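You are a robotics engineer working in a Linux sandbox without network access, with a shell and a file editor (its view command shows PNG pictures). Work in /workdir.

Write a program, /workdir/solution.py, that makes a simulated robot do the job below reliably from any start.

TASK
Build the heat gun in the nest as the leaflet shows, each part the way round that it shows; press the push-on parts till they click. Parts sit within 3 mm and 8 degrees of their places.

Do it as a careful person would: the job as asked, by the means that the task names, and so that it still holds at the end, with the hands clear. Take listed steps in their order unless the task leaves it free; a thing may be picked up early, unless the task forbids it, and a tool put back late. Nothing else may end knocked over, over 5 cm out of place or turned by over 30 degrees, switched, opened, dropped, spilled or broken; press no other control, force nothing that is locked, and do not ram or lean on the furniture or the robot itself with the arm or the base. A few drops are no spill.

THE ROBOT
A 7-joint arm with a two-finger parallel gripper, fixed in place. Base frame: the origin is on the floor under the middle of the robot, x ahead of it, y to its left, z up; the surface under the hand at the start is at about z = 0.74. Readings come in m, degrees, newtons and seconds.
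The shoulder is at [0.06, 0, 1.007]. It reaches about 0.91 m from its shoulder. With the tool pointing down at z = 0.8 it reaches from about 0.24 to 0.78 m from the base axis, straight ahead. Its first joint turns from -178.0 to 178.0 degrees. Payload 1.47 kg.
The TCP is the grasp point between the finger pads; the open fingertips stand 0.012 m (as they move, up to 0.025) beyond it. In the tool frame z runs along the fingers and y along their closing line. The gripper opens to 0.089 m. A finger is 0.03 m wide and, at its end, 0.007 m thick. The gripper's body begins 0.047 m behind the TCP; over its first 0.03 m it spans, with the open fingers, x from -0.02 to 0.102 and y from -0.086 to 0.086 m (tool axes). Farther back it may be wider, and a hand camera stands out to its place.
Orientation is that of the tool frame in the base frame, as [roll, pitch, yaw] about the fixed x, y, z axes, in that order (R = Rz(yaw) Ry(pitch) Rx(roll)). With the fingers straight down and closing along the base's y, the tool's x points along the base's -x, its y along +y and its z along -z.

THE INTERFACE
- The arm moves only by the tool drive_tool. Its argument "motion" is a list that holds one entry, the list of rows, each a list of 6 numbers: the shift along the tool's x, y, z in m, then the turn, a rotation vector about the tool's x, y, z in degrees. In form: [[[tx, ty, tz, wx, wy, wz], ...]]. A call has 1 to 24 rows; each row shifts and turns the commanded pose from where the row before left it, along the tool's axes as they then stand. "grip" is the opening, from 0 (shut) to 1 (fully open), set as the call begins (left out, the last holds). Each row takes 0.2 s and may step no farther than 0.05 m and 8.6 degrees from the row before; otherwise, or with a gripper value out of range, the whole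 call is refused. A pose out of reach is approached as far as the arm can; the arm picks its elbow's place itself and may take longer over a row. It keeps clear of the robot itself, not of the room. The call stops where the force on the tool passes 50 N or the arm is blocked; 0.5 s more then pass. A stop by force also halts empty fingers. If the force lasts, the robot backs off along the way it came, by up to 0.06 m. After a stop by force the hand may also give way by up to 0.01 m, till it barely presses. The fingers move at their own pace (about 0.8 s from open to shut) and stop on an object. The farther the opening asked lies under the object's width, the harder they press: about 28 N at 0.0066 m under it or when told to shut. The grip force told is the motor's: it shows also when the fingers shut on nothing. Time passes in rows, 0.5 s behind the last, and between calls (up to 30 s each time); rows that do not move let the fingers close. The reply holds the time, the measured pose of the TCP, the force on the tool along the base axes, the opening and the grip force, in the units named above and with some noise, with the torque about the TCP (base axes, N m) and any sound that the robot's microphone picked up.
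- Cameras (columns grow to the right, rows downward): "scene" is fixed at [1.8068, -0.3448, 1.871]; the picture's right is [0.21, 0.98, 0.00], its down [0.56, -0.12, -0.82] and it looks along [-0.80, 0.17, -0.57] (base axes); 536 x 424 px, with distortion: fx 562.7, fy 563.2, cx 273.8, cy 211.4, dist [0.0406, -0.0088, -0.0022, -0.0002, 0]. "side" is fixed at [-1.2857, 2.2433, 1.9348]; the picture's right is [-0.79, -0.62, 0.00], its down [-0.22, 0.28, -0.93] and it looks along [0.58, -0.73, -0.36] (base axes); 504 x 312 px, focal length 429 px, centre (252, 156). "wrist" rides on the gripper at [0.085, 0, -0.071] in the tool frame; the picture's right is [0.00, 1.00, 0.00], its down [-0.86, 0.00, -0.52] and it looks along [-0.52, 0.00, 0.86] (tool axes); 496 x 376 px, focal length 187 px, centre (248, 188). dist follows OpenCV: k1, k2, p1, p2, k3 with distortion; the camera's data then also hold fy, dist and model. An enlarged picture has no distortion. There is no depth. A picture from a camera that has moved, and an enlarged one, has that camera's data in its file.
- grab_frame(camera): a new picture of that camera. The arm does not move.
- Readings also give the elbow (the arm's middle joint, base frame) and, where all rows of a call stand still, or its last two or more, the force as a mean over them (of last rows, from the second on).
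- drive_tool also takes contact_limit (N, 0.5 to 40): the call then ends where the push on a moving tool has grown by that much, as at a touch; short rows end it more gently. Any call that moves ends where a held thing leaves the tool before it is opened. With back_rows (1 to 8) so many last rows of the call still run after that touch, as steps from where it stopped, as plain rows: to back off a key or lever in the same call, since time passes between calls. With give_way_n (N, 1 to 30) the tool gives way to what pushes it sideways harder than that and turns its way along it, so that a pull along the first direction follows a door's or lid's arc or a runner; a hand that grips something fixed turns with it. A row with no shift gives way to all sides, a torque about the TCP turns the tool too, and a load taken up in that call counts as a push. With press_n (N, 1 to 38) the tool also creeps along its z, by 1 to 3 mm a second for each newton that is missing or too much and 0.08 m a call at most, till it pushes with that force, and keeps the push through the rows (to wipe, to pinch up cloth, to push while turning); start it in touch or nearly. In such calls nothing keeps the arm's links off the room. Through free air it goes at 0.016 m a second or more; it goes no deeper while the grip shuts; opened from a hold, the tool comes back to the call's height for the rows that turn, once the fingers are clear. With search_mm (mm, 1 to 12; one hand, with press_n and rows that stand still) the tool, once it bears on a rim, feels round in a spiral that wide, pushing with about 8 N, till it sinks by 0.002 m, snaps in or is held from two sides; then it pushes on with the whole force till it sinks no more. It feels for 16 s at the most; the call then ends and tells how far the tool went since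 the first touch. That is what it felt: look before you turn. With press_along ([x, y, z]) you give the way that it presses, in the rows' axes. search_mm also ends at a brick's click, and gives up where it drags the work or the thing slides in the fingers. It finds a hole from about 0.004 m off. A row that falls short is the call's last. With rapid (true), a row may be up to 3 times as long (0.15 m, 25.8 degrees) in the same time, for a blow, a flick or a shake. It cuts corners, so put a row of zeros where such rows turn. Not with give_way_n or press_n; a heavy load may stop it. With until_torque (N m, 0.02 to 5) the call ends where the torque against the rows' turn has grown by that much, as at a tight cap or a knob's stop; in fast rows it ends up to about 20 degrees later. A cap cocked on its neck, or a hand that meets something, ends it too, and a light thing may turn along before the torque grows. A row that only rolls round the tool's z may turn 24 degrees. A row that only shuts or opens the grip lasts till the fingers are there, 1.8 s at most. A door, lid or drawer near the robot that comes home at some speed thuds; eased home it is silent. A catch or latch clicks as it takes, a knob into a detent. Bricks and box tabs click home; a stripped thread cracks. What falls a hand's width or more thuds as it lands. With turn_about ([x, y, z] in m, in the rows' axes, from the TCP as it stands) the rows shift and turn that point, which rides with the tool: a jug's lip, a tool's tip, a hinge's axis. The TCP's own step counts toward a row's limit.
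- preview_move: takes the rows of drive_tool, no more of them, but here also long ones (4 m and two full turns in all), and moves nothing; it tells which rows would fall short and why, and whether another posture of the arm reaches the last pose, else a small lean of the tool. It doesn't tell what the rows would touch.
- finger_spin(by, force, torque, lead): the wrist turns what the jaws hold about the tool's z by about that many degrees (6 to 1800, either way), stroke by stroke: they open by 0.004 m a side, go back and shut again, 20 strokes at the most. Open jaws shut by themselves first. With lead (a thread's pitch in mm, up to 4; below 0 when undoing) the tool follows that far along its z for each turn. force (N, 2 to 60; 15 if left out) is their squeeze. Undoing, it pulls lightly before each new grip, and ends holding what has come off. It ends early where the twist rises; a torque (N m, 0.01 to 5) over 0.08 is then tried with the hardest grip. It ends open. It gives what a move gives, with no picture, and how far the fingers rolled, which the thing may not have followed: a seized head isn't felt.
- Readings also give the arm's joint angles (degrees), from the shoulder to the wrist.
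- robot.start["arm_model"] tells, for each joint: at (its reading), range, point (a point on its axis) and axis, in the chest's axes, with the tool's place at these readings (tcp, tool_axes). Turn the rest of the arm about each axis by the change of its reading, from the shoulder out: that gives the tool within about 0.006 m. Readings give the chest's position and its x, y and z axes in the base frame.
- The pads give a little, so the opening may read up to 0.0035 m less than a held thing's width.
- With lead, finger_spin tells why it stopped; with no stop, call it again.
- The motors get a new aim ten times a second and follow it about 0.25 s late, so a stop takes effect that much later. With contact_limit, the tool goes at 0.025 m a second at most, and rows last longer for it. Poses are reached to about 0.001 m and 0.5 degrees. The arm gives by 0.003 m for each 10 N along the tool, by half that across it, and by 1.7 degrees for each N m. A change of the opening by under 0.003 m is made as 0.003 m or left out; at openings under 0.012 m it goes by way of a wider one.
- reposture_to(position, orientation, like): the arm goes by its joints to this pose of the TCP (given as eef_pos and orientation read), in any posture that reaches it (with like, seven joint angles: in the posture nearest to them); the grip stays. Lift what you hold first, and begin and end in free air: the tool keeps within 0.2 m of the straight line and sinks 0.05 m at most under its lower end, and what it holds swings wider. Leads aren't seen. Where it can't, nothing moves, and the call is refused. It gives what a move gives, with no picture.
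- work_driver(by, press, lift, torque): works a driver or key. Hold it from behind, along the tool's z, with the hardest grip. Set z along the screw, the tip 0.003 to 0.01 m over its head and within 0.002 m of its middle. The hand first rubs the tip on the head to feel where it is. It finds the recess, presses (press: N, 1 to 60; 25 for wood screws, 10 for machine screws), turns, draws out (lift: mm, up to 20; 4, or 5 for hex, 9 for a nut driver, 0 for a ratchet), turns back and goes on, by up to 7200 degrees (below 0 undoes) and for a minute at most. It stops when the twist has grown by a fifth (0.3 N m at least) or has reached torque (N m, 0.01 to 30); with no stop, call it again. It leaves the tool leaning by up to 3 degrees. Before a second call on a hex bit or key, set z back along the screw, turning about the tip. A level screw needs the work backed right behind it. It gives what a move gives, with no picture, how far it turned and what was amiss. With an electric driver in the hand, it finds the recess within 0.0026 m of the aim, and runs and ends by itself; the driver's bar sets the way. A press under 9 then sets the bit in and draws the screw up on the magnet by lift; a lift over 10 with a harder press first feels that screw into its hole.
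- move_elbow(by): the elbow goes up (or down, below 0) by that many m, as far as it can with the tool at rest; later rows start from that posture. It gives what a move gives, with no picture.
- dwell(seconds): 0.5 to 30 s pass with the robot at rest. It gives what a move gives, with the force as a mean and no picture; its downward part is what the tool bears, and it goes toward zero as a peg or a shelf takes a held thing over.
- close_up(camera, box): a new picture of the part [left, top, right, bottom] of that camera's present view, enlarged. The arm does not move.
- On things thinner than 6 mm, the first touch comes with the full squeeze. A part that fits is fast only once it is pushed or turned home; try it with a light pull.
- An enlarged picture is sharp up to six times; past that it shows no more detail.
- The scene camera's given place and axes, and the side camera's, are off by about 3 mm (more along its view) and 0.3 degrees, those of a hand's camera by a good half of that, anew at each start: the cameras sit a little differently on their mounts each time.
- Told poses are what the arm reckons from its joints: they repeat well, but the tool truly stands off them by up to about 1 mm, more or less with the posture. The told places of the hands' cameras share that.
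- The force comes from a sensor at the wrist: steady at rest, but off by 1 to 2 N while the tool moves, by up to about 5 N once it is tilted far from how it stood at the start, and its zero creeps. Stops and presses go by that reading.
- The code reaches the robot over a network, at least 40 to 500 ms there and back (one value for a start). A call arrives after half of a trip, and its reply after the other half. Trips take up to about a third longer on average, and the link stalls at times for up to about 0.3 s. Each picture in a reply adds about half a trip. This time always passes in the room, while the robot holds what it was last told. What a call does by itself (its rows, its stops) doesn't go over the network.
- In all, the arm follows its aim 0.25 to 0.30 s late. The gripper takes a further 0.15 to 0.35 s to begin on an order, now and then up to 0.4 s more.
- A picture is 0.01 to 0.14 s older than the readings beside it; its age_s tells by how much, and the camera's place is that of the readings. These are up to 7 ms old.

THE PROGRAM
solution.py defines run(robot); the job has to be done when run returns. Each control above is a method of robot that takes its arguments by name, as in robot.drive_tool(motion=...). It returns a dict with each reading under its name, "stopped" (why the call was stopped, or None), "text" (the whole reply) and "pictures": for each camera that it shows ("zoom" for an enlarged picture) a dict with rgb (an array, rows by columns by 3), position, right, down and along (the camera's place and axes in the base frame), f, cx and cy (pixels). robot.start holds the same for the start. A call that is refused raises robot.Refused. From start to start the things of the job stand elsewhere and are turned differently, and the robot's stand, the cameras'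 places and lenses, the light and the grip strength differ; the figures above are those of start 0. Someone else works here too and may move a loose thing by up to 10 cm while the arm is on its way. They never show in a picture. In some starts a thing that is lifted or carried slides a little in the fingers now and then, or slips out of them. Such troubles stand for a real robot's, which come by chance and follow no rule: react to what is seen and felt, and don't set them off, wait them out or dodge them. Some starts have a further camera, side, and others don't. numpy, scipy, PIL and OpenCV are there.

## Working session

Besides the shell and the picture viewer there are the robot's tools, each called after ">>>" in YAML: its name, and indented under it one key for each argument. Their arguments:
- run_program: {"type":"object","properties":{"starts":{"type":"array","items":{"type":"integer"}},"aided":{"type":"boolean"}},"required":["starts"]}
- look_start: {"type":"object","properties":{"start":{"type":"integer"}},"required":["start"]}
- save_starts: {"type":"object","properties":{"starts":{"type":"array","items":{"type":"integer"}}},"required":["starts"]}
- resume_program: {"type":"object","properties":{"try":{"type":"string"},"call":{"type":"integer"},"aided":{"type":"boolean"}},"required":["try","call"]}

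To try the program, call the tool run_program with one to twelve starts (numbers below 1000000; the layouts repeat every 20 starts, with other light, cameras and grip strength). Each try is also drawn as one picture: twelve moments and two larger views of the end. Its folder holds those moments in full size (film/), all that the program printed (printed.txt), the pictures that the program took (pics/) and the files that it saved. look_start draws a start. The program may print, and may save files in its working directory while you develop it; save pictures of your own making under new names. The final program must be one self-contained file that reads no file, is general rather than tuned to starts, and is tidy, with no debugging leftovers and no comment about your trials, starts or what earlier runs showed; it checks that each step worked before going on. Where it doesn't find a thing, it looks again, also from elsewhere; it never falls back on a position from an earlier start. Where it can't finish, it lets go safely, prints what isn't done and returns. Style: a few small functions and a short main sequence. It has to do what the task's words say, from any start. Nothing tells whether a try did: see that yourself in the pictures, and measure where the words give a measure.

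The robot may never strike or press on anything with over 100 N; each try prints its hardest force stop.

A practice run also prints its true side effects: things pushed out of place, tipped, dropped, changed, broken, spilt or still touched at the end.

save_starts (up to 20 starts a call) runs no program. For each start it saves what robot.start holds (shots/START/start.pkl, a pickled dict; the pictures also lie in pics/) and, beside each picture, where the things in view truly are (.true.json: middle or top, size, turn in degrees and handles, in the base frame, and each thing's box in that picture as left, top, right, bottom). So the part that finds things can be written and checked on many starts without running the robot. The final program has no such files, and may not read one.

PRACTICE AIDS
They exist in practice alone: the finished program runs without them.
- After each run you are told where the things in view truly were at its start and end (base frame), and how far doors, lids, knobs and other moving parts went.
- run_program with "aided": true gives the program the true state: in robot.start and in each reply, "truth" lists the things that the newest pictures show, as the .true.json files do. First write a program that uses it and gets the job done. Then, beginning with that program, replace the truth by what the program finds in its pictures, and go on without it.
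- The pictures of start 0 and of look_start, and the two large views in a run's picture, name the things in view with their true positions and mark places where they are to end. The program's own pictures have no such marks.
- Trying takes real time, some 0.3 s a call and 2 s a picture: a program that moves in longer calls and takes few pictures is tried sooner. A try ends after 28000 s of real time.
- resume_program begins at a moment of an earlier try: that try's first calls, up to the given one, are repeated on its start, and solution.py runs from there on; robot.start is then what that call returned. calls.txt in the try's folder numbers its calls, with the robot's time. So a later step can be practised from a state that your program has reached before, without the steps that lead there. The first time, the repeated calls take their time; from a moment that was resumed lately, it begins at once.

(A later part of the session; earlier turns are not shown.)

View /workdir/v/leaf0.png

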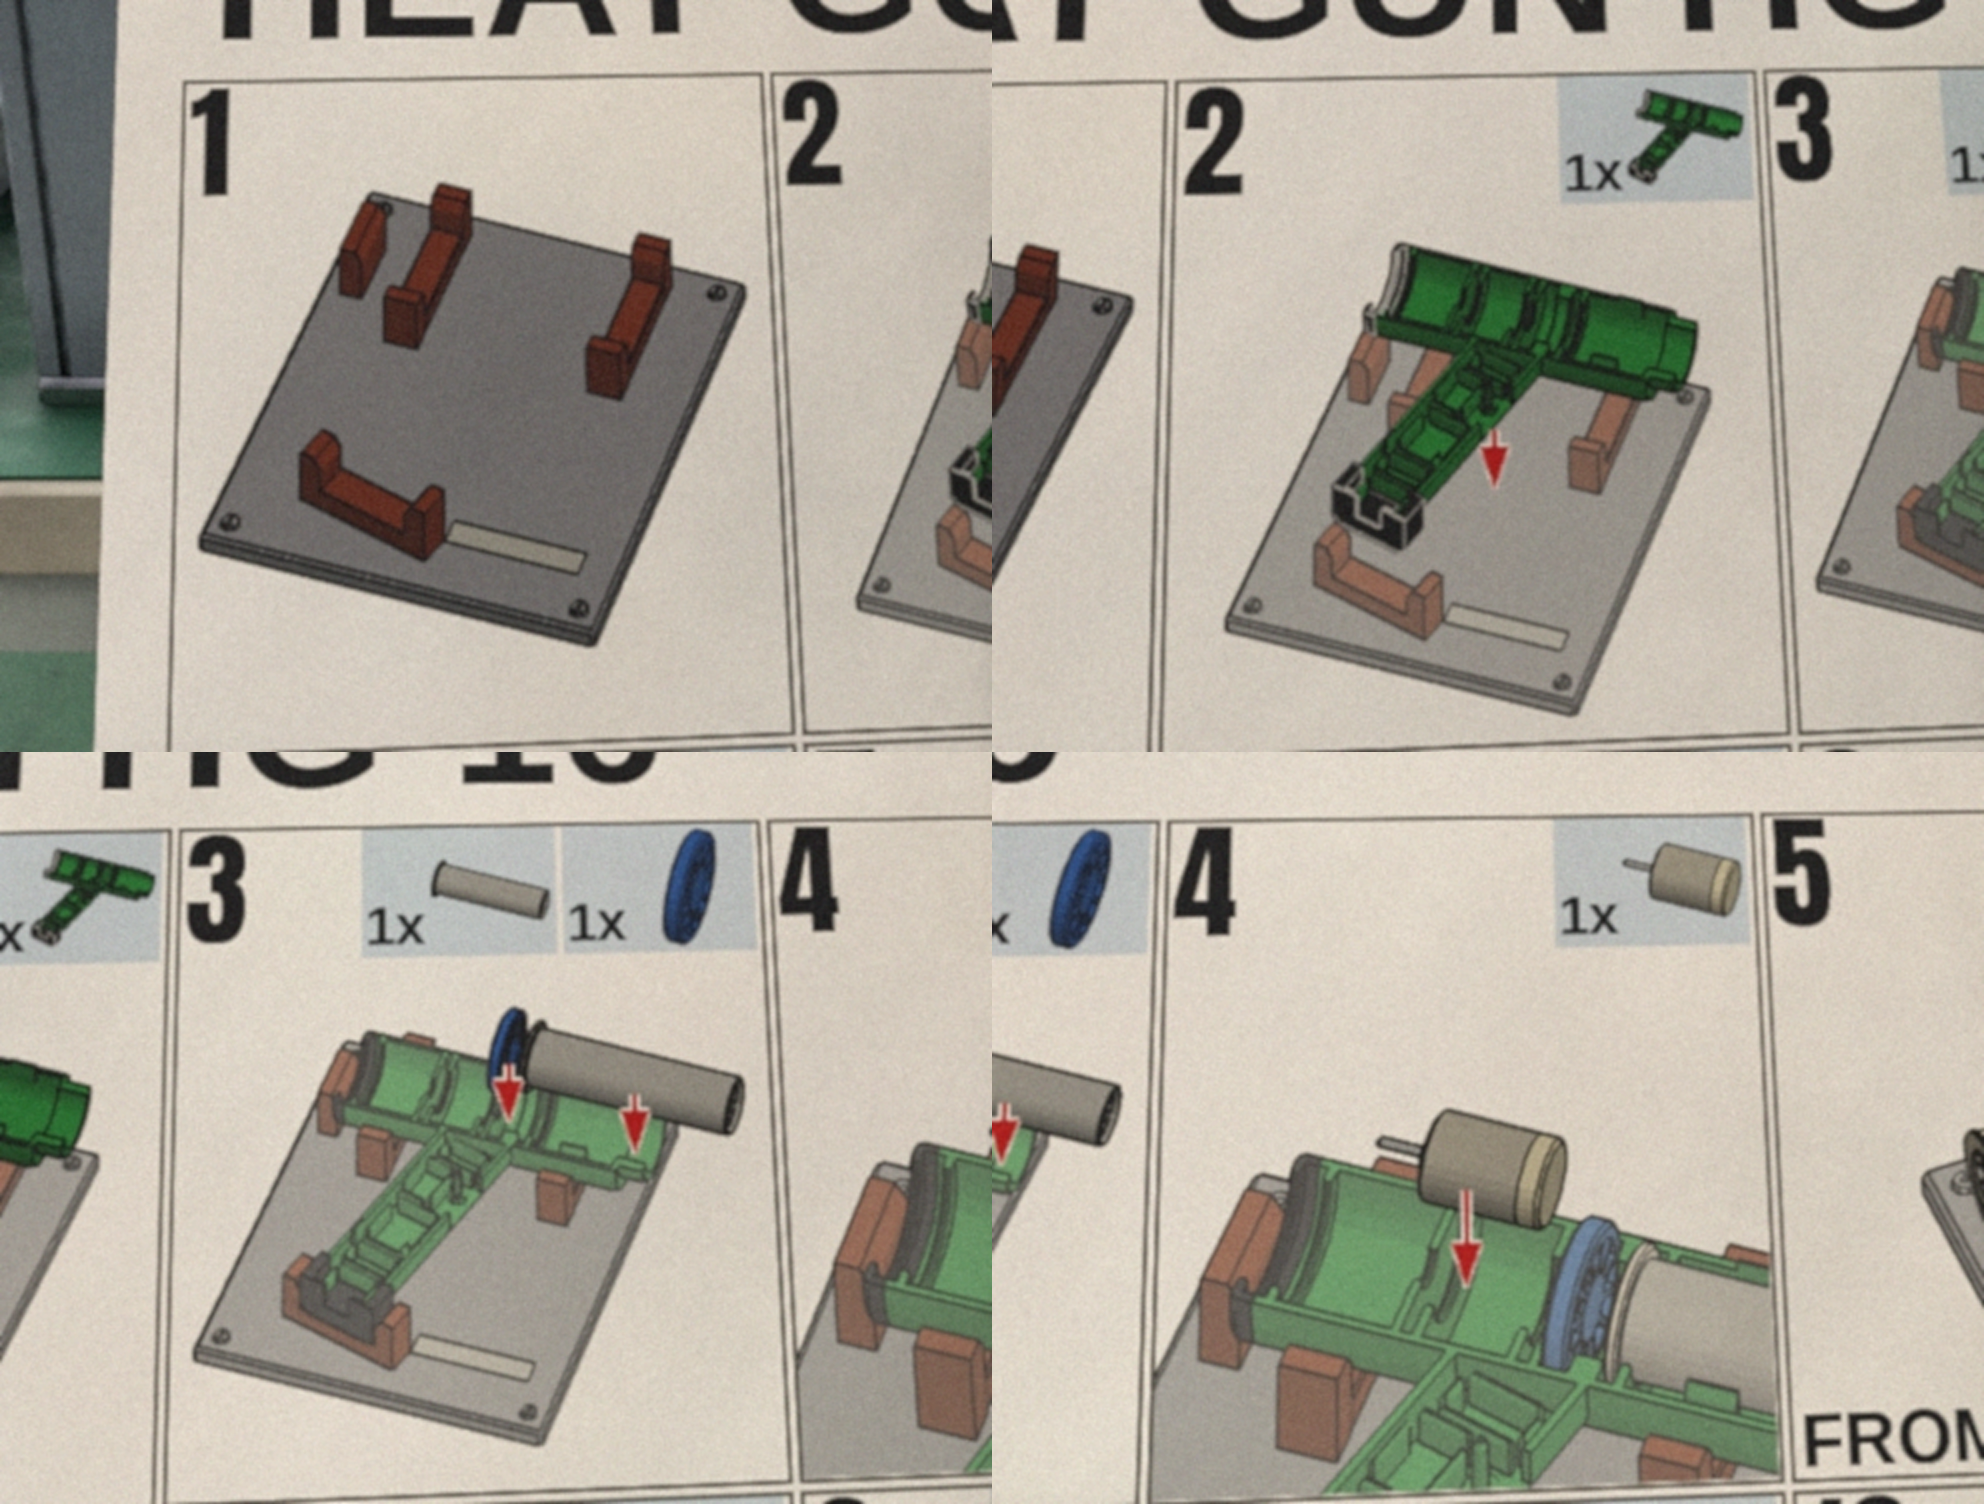

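View /workdir/v/leaf1.png

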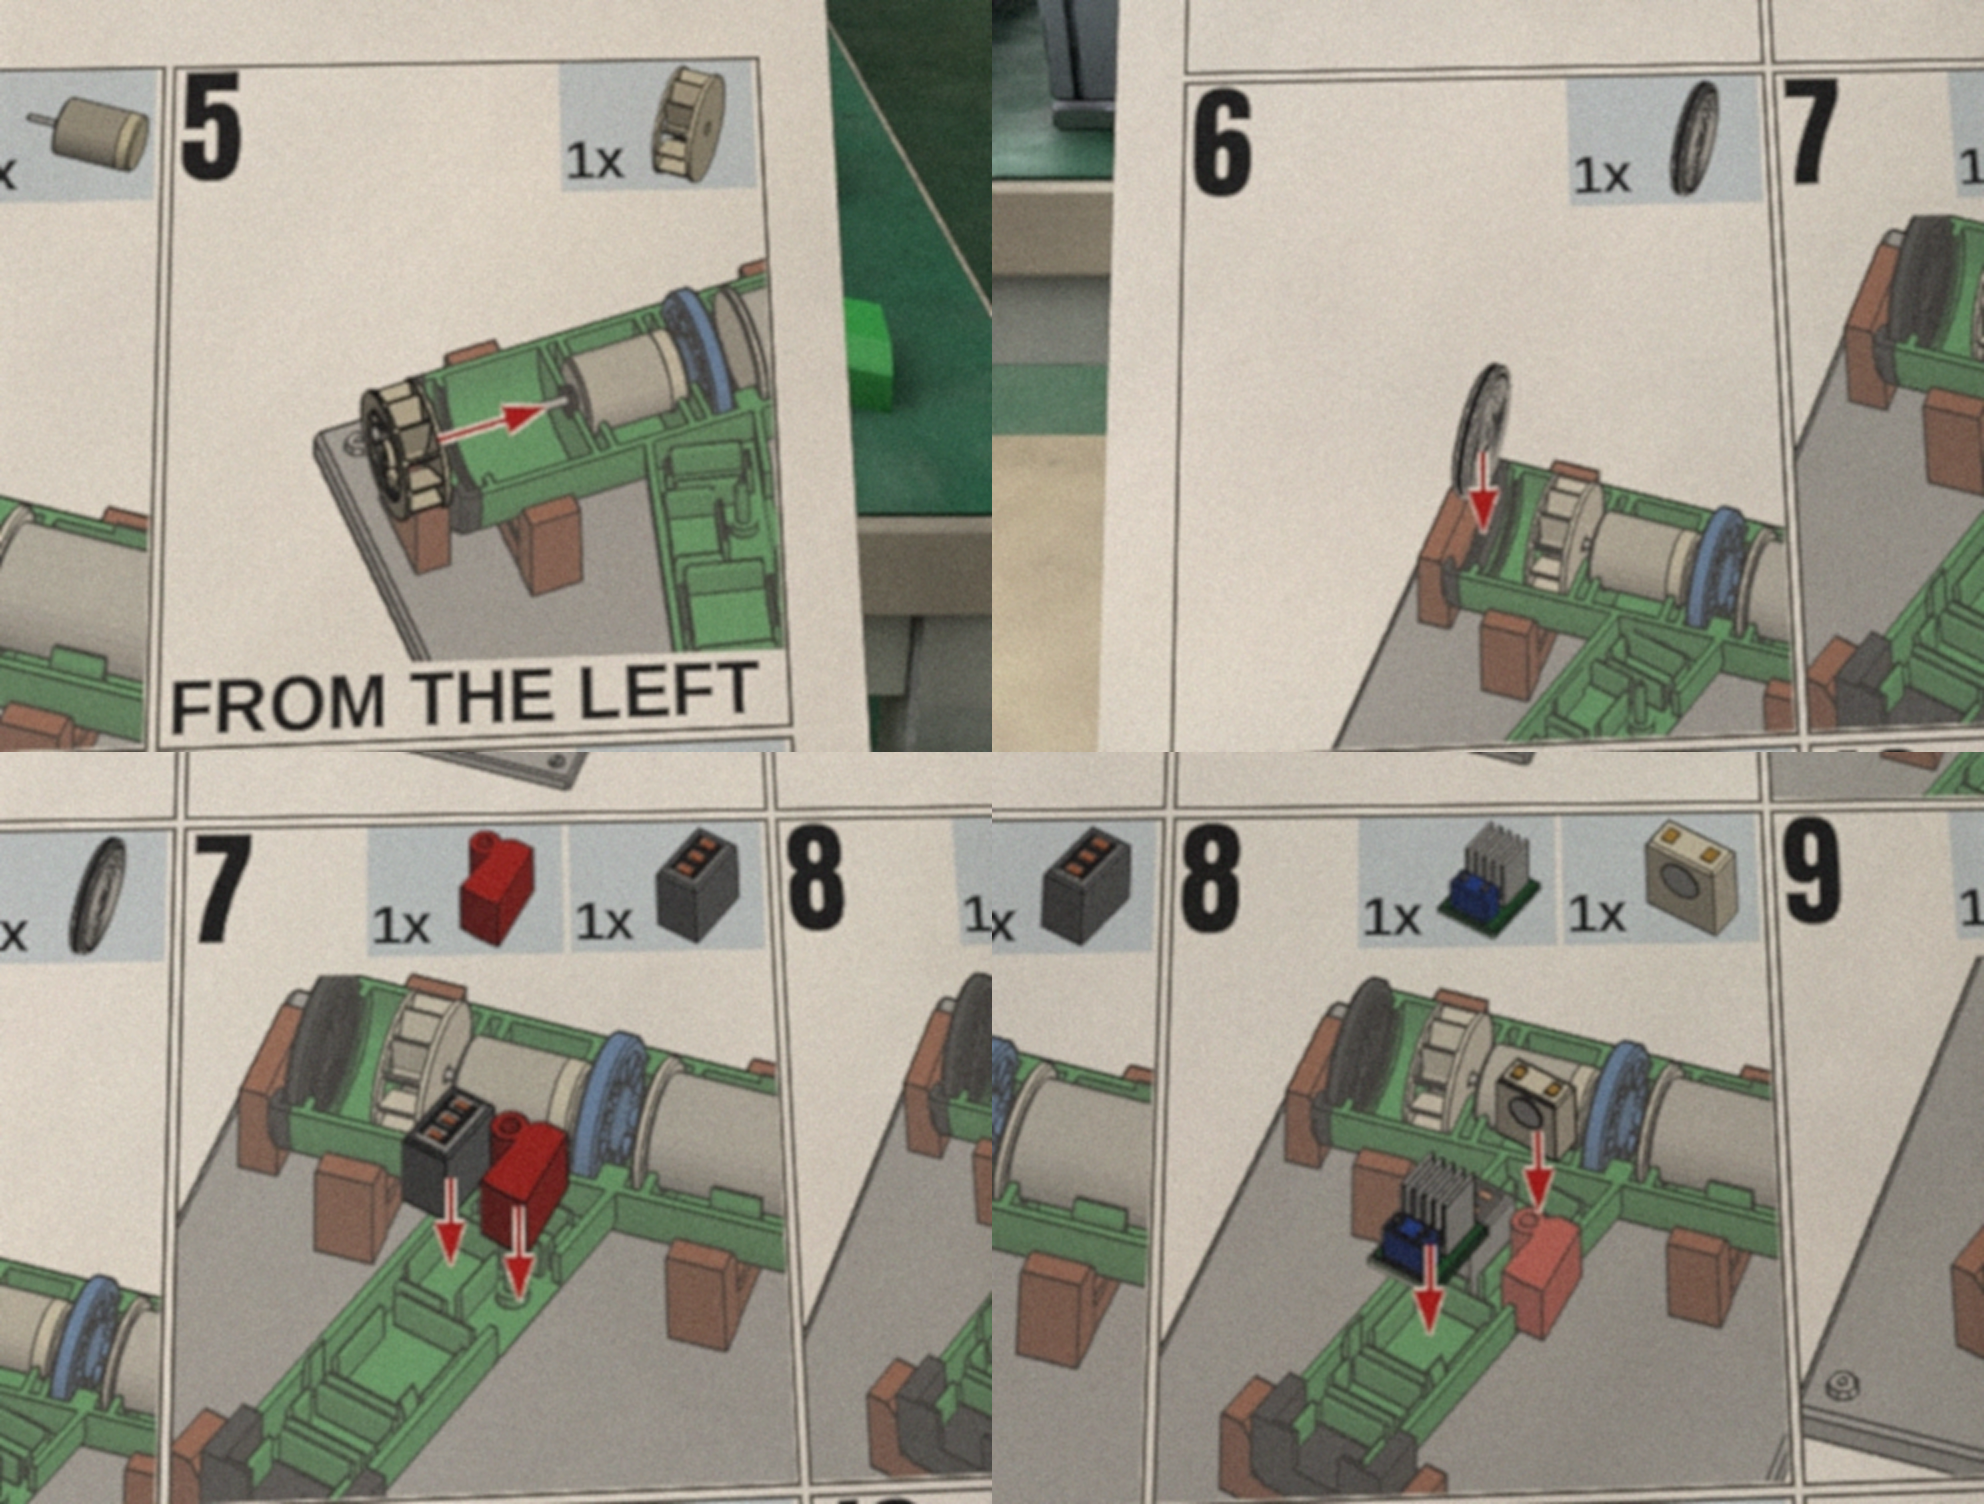

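View /workdir/v/leaf2.png

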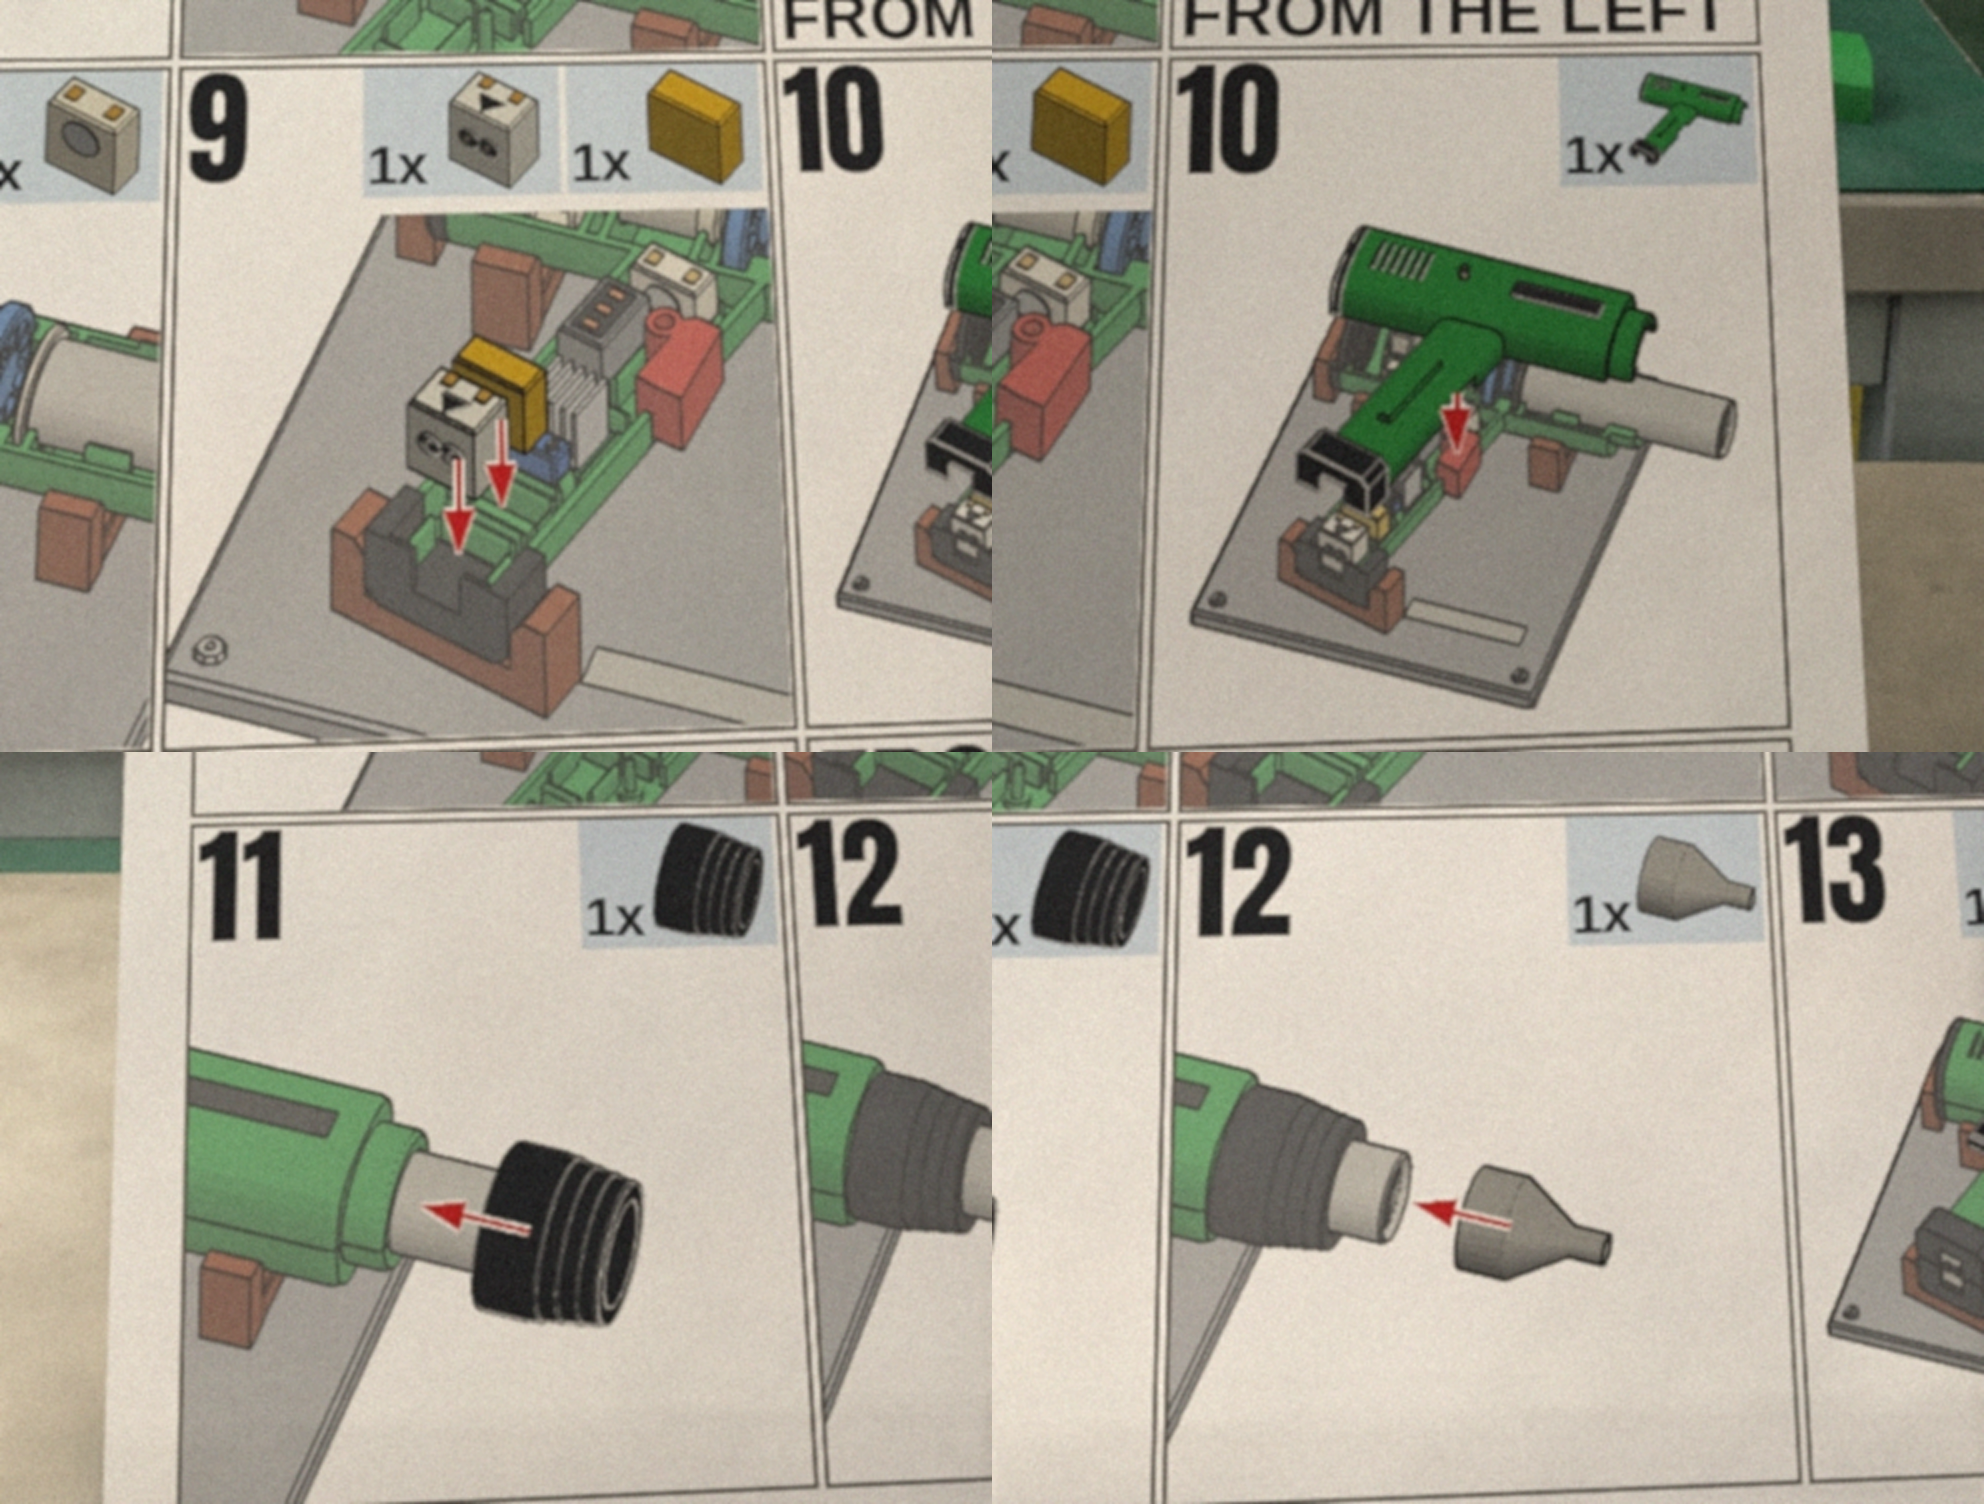

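View /workdir/v/leaf3.png

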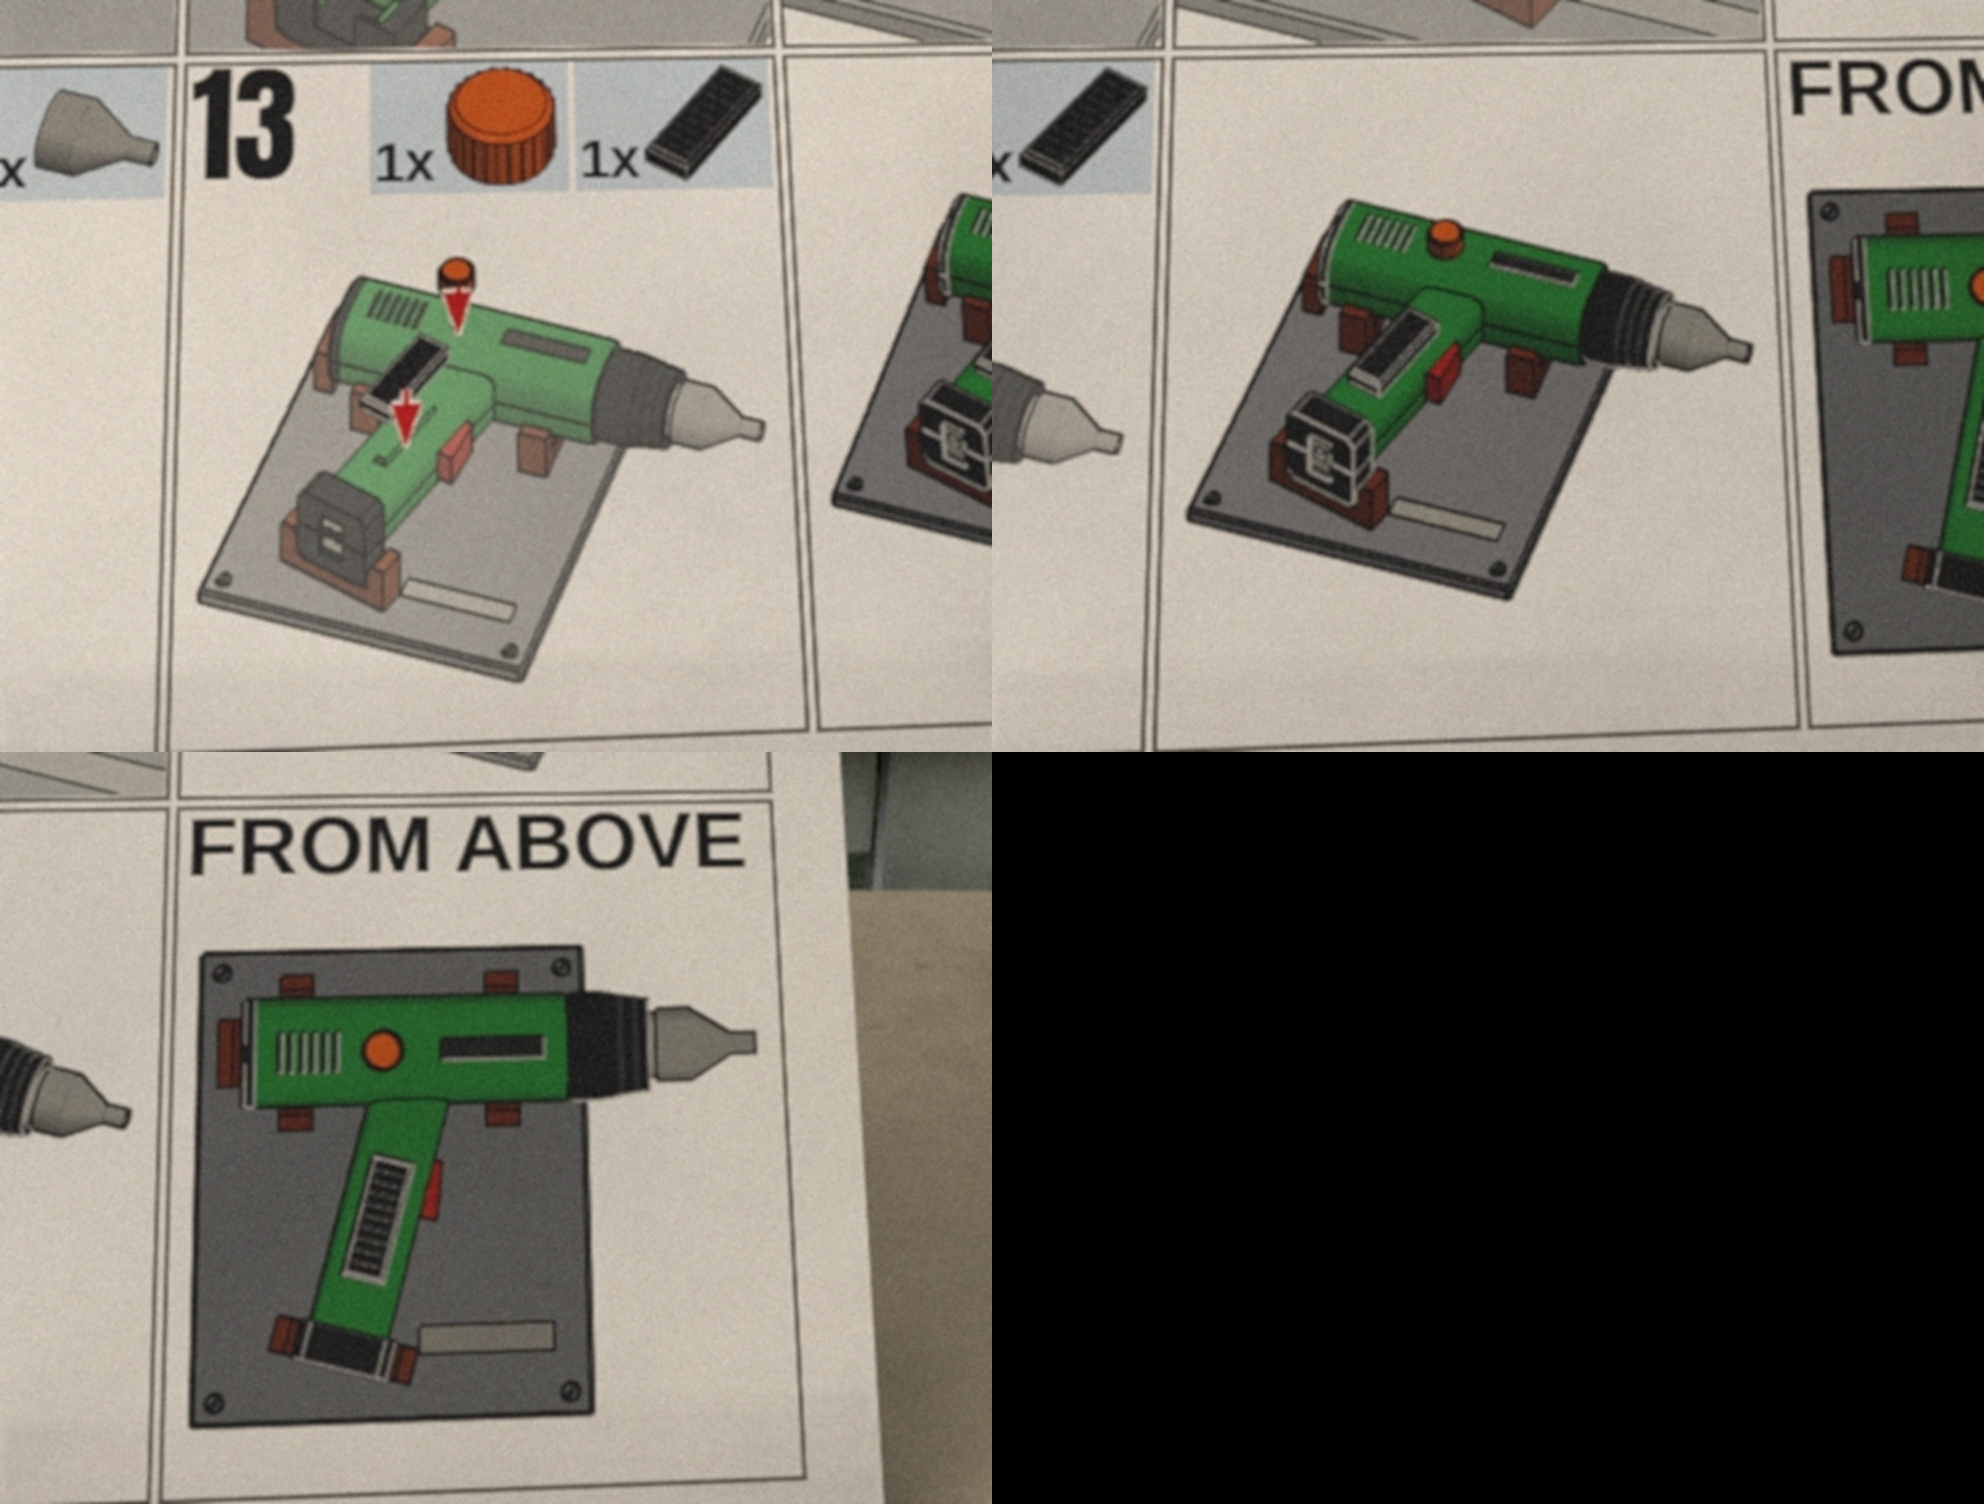

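```bash
cd /workdir; cat > dev/tr.py <<'E'
import json,glob,collections
T=collections.defaultdict(dict)
for i in range(20):
    for f in glob.glob(f'shots/{i}/pics/*.true.json'):
        for t in json.load(open(f))['things']: T[t['name']][i]=t
if __name__=='__main__':
  for n,d in T.items():
    print(n,{tuple(t['size']) for t in d.values()}, {k for t in d.values() for k in t}-{'name','centre','size','yaw','tilt','foot_top_z','box'})
    print('  '+' | '.join(f"{i}:{t['centre'][0]:.2f},{t['centre'][1]:.2f},{t['centre'][2]:.3f} y{t['yaw']:.0f} t{t['tilt']}" for i,t in d.items()))
E
python3 dev/tr.py
```

```text
lower housing half {(0.189, 0.199, 0.036)} set()
  0:0.52,-0.11,0.758 y105 t0 | 1:0.34,-0.05,0.758 y2 t0 | 2:0.45,0.15,0.758 y-52 t0 | 3:0.38,-0.17,0.758 y-96 t0 | 4:0.39,-0.12,0.758 y-82 t0 | 5:0.46,0.23,0.758 y-45 t0 | 6:0.43,-0.26,0.758 y-90 t0 | 7:0.41,-0.28,0.758 y-86 t0 | 8:0.37,-0.05,0.758 y-89 t0 | 9:0.39,-0.23,0.758 y-91 t0 | 10:0.47,-0.18,0.758 y-88 t0 | 11:0.42,-0.01,0.758 y-90 t0 | 12:0.43,-0.13,0.758 y-89 t0 | 13:0.44,-0.16,0.758 y-86 t0 | 14:0.58,-0.24,0.758 y1 t0 | 15:0.37,-0.13,0.758 y-93 t0 | 16:0.37,-0.12,0.758 y-96 t0 | 17:0.42,-0.12,0.758 y-92 t0 | 18:0.40,-0.16,0.758 y-88 t0 | 19:0.47,-0.10,0.758 y-91 t0
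air grille {(0.05, 0.05, 0.006)} set()
  0:0.54,-0.39,0.774 y5 t90 | 1:0.50,-0.23,0.774 y-3 t90 | 2:0.74,0.13,0.774 y42 t90 | 3:0.59,-0.38,0.774 y8 t90 | 4:0.59,-0.31,0.774 y-16 t90 | 5:0.70,0.17,0.774 y45 t90 | 6:0.60,-0.42,0.774 y-7 t90 | 7:0.62,-0.49,0.774 y-8 t90 | 8:0.55,-0.23,0.774 y10 t90 | 9:0.56,-0.40,0.774 y-2 t90 | 10:0.64,-0.38,0.774 y3 t90 | 11:0.67,-0.21,0.774 y19 t90 | 12:0.62,-0.32,0.774 y8 t90 | 13:0.66,-0.35,0.774 y-4 t90 | 15:0.56,-0.33,0.774 y12 t90 | 16:0.63,-0.26,0.774 y-25 t90 | 17:0.63,-0.32,0.774 y10 t90 | 18:0.61,-0.32,0.774 y14 t90 | 19:0.65,-0.29,0.774 y1 t90
vane ring {(0.05, 0.05, 0.008)} set()
  0:0.54,-0.43,0.774 y2 t90 | 1:0.50,-0.28,0.774 y-6 t90 | 2:0.77,0.09,0.774 y39 t90 | 3:0.60,-0.42,0.774 y5 t90 | 4:0.57,-0.36,0.774 y-19 t90 | 5:0.73,0.14,0.774 y42 t90 | 6:0.59,-0.46,0.774 y-11 t90 | 7:0.62,-0.53,0.774 y-11 t90 | 8:0.55,-0.28,0.774 y7 t90 | 9:0.56,-0.45,0.774 y-5 t90 | 10:0.64,-0.42,0.774 y0 t90 | 11:0.68,-0.25,0.774 y16 t90 | 12:0.63,-0.36,0.774 y5 t90 | 13:0.65,-0.39,0.774 y-7 t90 | 15:0.56,-0.38,0.774 y9 t90 | 16:0.61,-0.30,0.774 y-28 t90 | 17:0.64,-0.36,0.774 y6 t90 | 18:0.62,-0.36,0.774 y11 t90 | 19:0.65,-0.34,0.774 y-2 t90
heater cartridge {(0.043, 0.043, 0.128)} set()
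  0:0.60,-0.36,0.772 y-2 t90 | 1:0.57,-0.22,0.772 y-10 t90 | 2:0.78,0.18,0.772 y35 t90 | 3:0.66,-0.36,0.772 y1 t90 | 4:0.65,-0.32,0.772 y-23 t90 | 5:0.73,0.23,0.772 y38 t90 | 6:0.67,-0.41,0.772 y-14 t90 | 7:0.69,-0.48,0.772 y-15 t90 | 8:0.61,-0.20,0.772 y3 t90 | 9:0.63,-0.39,0.772 y-9 t90 | 10:0.71,-0.36,0.772 y-3 t90 | 11:0.72,-0.17,0.772 y12 t90 | 12:0.69,-0.30,0.772 y2 t90 | 13:0.72,-0.34,0.772 y-11 t90 | 14:0.67,-0.45,0.772 y14 t90 | 15:0.62,-0.30,0.772 y5 t90 | 16:0.70,-0.28,0.772 y-32 t90 | 17:0.69,-0.29,0.772 y3 t90 | 18:0.67,-0.29,0.772 y7 t90 | 19:0.71,-0.27,0.772 y-5 t90
fan motor {(0.028, 0.028, 0.055)} set()
  0:0.32,-0.28,0.767 y133 t0 | 1:0.52,-0.39,0.767 y-123 t0 | 2:0.65,-0.08,0.767 y134 t0 | 3:0.54,-0.12,0.767 y-39 t0 | 4:0.56,-0.16,0.767 y13 t0 | 5:0.58,0.45,0.767 y173 t0 | 6:0.39,-0.40,0.767 y14 t0 | 7:0.60,-0.21,0.767 y-28 t0 | 8:0.28,0.08,0.767 y-104 t0 | 9:0.53,-0.21,0.767 y-126 t0 | 10:0.67,-0.12,0.767 y-3 t0 | 11:0.48,-0.26,0.767 y-18 t0 | 12:0.57,-0.15,0.767 y-168 t0 | 13:0.41,-0.45,0.767 y169 t0 | 14:0.42,-0.30,0.767 y49 t0 | 15:0.34,-0.27,0.767 y-7 t0 | 16:0.28,-0.27,0.767 y9 t0 | 17:0.67,0.07,0.767 y52 t0 | 18:0.62,-0.04,0.767 y-5 t0 | 19:0.85,-0.17,0.767 y-49 t0
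ceramic cutout {(0.024, 0.012, 0.028)} set()
  0:0.48,0.23,0.754 y78 t0 | 1:0.29,0.25,0.754 y-164 t0 | 2:0.20,0.25,0.754 y-149 t0 | 3:0.38,0.45,0.754 y-146 t0 | 4:0.61,0.22,0.754 y-21 t0 | 5:0.21,0.57,0.754 y36 t0 | 6:0.33,0.24,0.754 y76 t0 | 7:0.34,0.02,0.754 y-11 t0 | 8:0.42,0.31,0.754 y80 t0 | 9:0.39,0.16,0.754 y6 t0 | 10:0.60,0.24,0.754 y66 t0 | 11:0.32,0.43,0.754 y72 t0 | 12:0.41,0.47,0.754 y-40 t0 | 13:0.37,0.24,0.754 y-55 t0 | 14:0.42,0.13,0.754 y-63 t0 | 15:0.60,0.23,0.754 y179 t0 | 16:0.38,0.30,0.754 y59 t0 | 17:0.33,0.31,0.754 y172 t0 | 18:0.39,0.29,0.754 y101 t0 | 19:0.45,0.30,0.754 y-7 t0
trigger switch {(0.016, 0.026, 0.028)} set()
  0:0.37,0.49,0.754 y-2 t0 | 1:0.40,0.45,0.754 y118 t0 | 2:0.15,0.29,0.754 y171 t0 | 3:0.44,0.53,0.754 y-33 t0 | 4:0.42,0.27,0.754 y-111 t0 | 5:0.11,0.46,0.754 y113 t0 | 6:0.49,0.13,0.754 y32 t0 | 7:0.70,0.18,0.754 y-53 t0 | 8:0.28,0.22,0.754 y89 t0 | 9:0.62,0.00,0.754 y144 t0 | 10:0.43,0.29,0.754 y-99 t0 | 11:0.41,0.40,0.754 y154 t0 | 12:0.36,0.29,0.754 y-97 t0 | 13:0.48,0.23,0.754 y-125 t0 | 14:0.44,0.34,0.754 y-7 t0 | 15:0.33,0.31,0.754 y-125 t0 | 16:0.31,0.36,0.754 y132 t0 | 17:0.40,0.40,0.754 y-75 t0 | 18:0.38,0.21,0.754 y102 t0 | 19:0.42,0.46,0.754 y-24 t0
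speed board {(0.026, 0.032, 0.029)} set()
  0:0.30,0.22,0.754 y143 t0 | 1:0.37,0.32,0.754 y-145 t0 | 2:0.06,0.49,0.754 y-160 t0 | 3:0.38,0.39,0.754 y-167 t0 | 4:0.37,0.39,0.754 y36 t0 | 5:0.19,0.49,0.754 y-73 t0 | 6:0.46,0.19,0.754 y149 t0 | 7:0.51,0.10,0.754 y-177 t0 | 8:0.60,0.31,0.754 y78 t0 | 9:0.29,0.34,0.754 y4 t0 | 10:0.38,-0.03,0.754 y-137 t0 | 11:0.67,0.25,0.754 y53 t0 | 12:0.45,0.56,0.754 y115 t0 | 13:0.51,0.29,0.754 y-75 t0 | 14:0.68,0.01,0.754 y178 t0 | 15:0.47,0.61,0.754 y124 t0 | 16:0.57,0.29,0.754 y112 t0 | 17:0.33,0.04,0.754 y-155 t0 | 18:0.61,0.17,0.754 y164 t0 | 19:0.70,0.24,0.754 y-116 t0
block capacitor {(0.026, 0.012, 0.028)} set()
  0:0.28,0.43,0.754 y-7 t0 | 1:0.32,0.55,0.754 y-23 t0 | 2:0.14,0.41,0.754 y83 t0 | 3:0.28,0.09,0.754 y23 t0 | 4:0.30,0.38,0.754 y77 t0 | 5:0.28,0.55,0.754 y-47 t0 | 6:0.53,0.11,0.754 y104 t0 | 7:0.42,0.12,0.754 y-12 t0 | 8:0.28,0.17,0.754 y129 t0 | 9:0.54,0.13,0.754 y-170 t0 | 10:0.74,0.05,0.754 y176 t0 | 11:0.42,0.66,0.754 y-156 t0 | 12:0.33,0.11,0.754 y-58 t0 | 13:0.52,0.36,0.754 y115 t0 | 14:0.34,-0.16,0.754 y129 t0 | 15:0.27,0.41,0.754 y-151 t0 | 16:0.47,0.56,0.754 y105 t0 | 17:0.39,0.45,0.754 y-127 t0 | 18:0.50,0.26,0.754 y-179 t0 | 19:0.49,0.44,0.754 y41 t0
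mains inlet {(0.024, 0.017, 0.03)} set()
  0:0.44,0.20,0.755 y95 t0 | 1:0.55,0.04,0.755 y-36 t0 | 2:0.34,0.56,0.755 y140 t0 | 3:0.62,0.16,0.755 y0 t0 | 4:0.67,0.07,0.755 y12 t0 | 5:0.26,0.28,0.755 y103 t0 | 6:0.66,0.04,0.755 y-26 t0 | 7:0.60,0.17,0.755 y1 t0 | 8:0.30,0.51,0.755 y135 t0 | 9:0.44,0.15,0.755 y52 t0 | 10:0.52,0.25,0.755 y106 t0 | 11:0.45,0.60,0.755 y53 t0 | 12:0.72,0.22,0.755 y154 t0 | 13:0.44,0.48,0.755 y-36 t0 | 14:0.54,0.13,0.755 y-129 t0 | 15:0.38,0.39,0.755 y164 t0 | 16:0.62,0.10,0.755 y144 t0 | 17:0.47,0.27,0.755 y112 t0 | 18:0.32,0.38,0.755 y-174 t0 | 19:0.62,0.27,0.755 y-164 t0
trigger {(0.026, 0.03, 0.023)} set()
  0:0.28,0.05,0.751 y57 t0 | 1:0.66,0.33,0.751 y5 t0 | 2:-0.03,0.53,0.751 y13 t0 | 3:0.30,0.34,0.751 y-59 t0 | 4:0.27,0.08,0.751 y-138 t0 | 5:0.15,0.38,0.751 y156 t0 | 6:0.48,0.47,0.751 y-4 t0 | 7:0.68,0.08,0.751 y169 t0 | 8:0.31,0.30,0.751 y-97 t0 | 9:0.26,0.09,0.751 y98 t0 | 10:0.68,0.26,0.751 y-61 t0 | 11:0.46,0.47,0.751 y117 t0 | 12:0.40,0.39,0.751 y-44 t0 | 13:0.32,0.14,0.751 y-66 t0 | 14:0.63,0.14,0.751 y-24 t0 | 15:0.42,0.52,0.751 y-115 t0 | 16:0.26,0.12,0.751 y-40 t0 | 17:0.68,0.17,0.751 y-27 t0 | 18:0.31,-0.02,0.751 y-78 t0 | 19:0.51,0.33,0.751 y-131 t0
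fan wheel {(0.042, 0.042, 0.016)} set()
  0:0.32,-0.19,0.748 y-149 t0 | 1:0.70,-0.22,0.748 y-158 t0 | 2:0.75,-0.03,0.748 y98 t0 | 3:0.47,-0.40,0.748 y-13 t0 | 4:0.56,-0.09,0.748 y94 t0 | 5:0.84,0.12,0.748 y-6 t0 | 6:0.65,-0.57,0.748 y159 t0 | 7:0.58,-0.29,0.748 y-73 t0 | 8:0.34,-0.39,0.748 y133 t0 | 9:0.62,-0.14,0.748 y67 t0 | 10:0.80,-0.27,0.748 y178 t0 | 11:0.42,-0.19,0.748 y176 t0 | 12:0.67,-0.46,0.748 y92 t0 | 13:0.52,-0.33,0.748 y0 t0 | 14:0.46,-0.51,0.748 y-169 t0 | 15:0.61,0.08,0.748 y76 t0 | 16:0.54,-0.07,0.748 y-145 t0 | 17:0.39,-0.40,0.748 y121 t0 | 18:0.30,-0.33,0.748 y24 t0 | 19:0.67,-0.05,0.748 y-136 t0
upper housing half {(0.189, 0.199, 0.037)} set()
  0:0.54,0.39,0.759 y109 t0 | 1:0.61,0.53,0.759 y-1 t0 | 2:0.21,0.72,0.759 y69 t0 | 3:0.55,0.33,0.759 y-91 t0 | 4:0.53,0.42,0.759 y171 t0 | 5:0.13,0.68,0.759 y-54 t0 | 6:0.66,0.31,0.759 y-43 t0 | 7:0.51,0.39,0.759 y-115 t0 | 8:0.48,0.45,0.759 y-81 t0 | 9:0.55,0.35,0.759 y73 t0 | 10:0.66,0.44,0.759 y165 t0 | 11:0.62,0.51,0.759 y77 t0 | 12:0.62,0.48,0.759 y171 t0 | 13:0.69,0.43,0.759 y83 t0 | 14:0.59,0.33,0.759 y-172 t0 | 15:0.59,0.42,0.759 y86 t0 | 16:0.48,0.42,0.759 y-90 t0 | 17:0.57,0.46,0.759 y140 t0 | 18:0.56,0.41,0.759 y160 t0 | 19:0.71,0.48,0.759 y96 t0
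heat shield {(0.056, 0.056, 0.044)} set()
  0:0.54,-0.32,0.778 y-86 t90 | 1:0.51,-0.17,0.778 y-94 t90 | 2:0.69,0.18,0.778 y-49 t90 | 3:0.59,-0.31,0.778 y-83 t90 | 4:0.61,-0.25,0.778 y-107 t90 | 5:0.65,0.22,0.778 y-46 t90 | 6:0.61,-0.35,0.778 y-98 t90 | 7:0.64,-0.42,0.778 y-99 t90 | 8:0.54,-0.17,0.778 y-81 t90 | 9:0.57,-0.34,0.778 y-93 t90 | 10:0.64,-0.31,0.778 y-88 t90 | 11:0.64,-0.15,0.778 y-72 t90 | 12:0.61,-0.26,0.778 y-83 t90 | 13:0.66,-0.28,0.778 y-95 t90 | 14:0.59,-0.42,0.778 y-70 t90 | 15:0.54,-0.27,0.778 y-79 t90 | 16:0.66,-0.20,0.778 y-116 t90 | 17:0.62,-0.25,0.778 y-81 t90 | 18:0.60,-0.26,0.778 y-77 t90 | 19:0.65,-0.22,0.778 y-90 t90
spot nozzle {(0.04, 0.039, 0.054)} set()
  0:0.45,-0.52,0.755 y-49 t110 | 1:0.54,-0.07,0.755 y-149 t110 | 2:0.59,0.05,0.755 y-43 t110 | 3:0.34,-0.47,0.755 y-47 t110 | 4:0.48,-0.44,0.755 y1 t110 | 5:0.77,0.40,0.755 y145 t110 | 6:0.47,-0.60,0.755 y-140 t110 | 7:0.68,-0.28,0.755 y95 t110 | 8:0.55,-0.03,0.755 y75 t110 | 9:0.39,-0.44,0.755 y-162 t110 | 10:0.49,-0.44,0.755 y156 t110 | 11:0.43,-0.35,0.755 y-82 t110 | 12:0.67,-0.13,0.755 y120 t110 | 13:0.66,-0.15,0.755 y120 t110 | 14:0.46,-0.41,0.755 y-75 t110 | 15:0.65,-0.14,0.755 y109 t110 | 16:0.48,-0.28,0.755 y-67 t110 | 17:0.43,-0.33,0.755 y21 t110 | 18:0.44,-0.36,0.755 y174 t110 | 19:0.55,-0.34,0.755 y133 t110
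grip pad {(0.039, 0.068, 0.011)} set()
  0:0.40,-0.37,0.745 y-49 t0 | 1:0.37,-0.38,0.745 y-153 t0 | 2:0.61,-0.01,0.745 y133 t0 | 3:0.32,-0.35,0.745 y50 t0 | 4:0.37,-0.29,0.745 y-57 t0 | 5:0.56,-0.01,0.745 y82 t0 | 6:0.48,-0.44,0.745 y-91 t0 | 7:0.33,-0.47,0.745 y47 t0 | 8:0.30,-0.21,0.745 y15 t0 | 9:0.57,-0.56,0.745 y-56 t0 | 10:0.38,-0.35,0.745 y-129 t0 | 11:0.66,-0.02,0.745 y-8 t0 | 12:0.46,-0.41,0.745 y73 t0 | 13:0.42,-0.31,0.745 y3 t0 | 14:0.40,-0.41,0.745 y5 t0 | 15:0.43,-0.37,0.745 y-111 t0 | 16:0.32,-0.35,0.745 y-108 t0 | 17:0.51,-0.43,0.745 y-164 t0 | 18:0.34,-0.45,0.745 y44 t0 | 19:0.42,-0.30,0.745 y-111 t0
heat knob {(0.022, 0.022, 0.014)} set()
  14:0.33,-0.46,0.747 y68 t0
```

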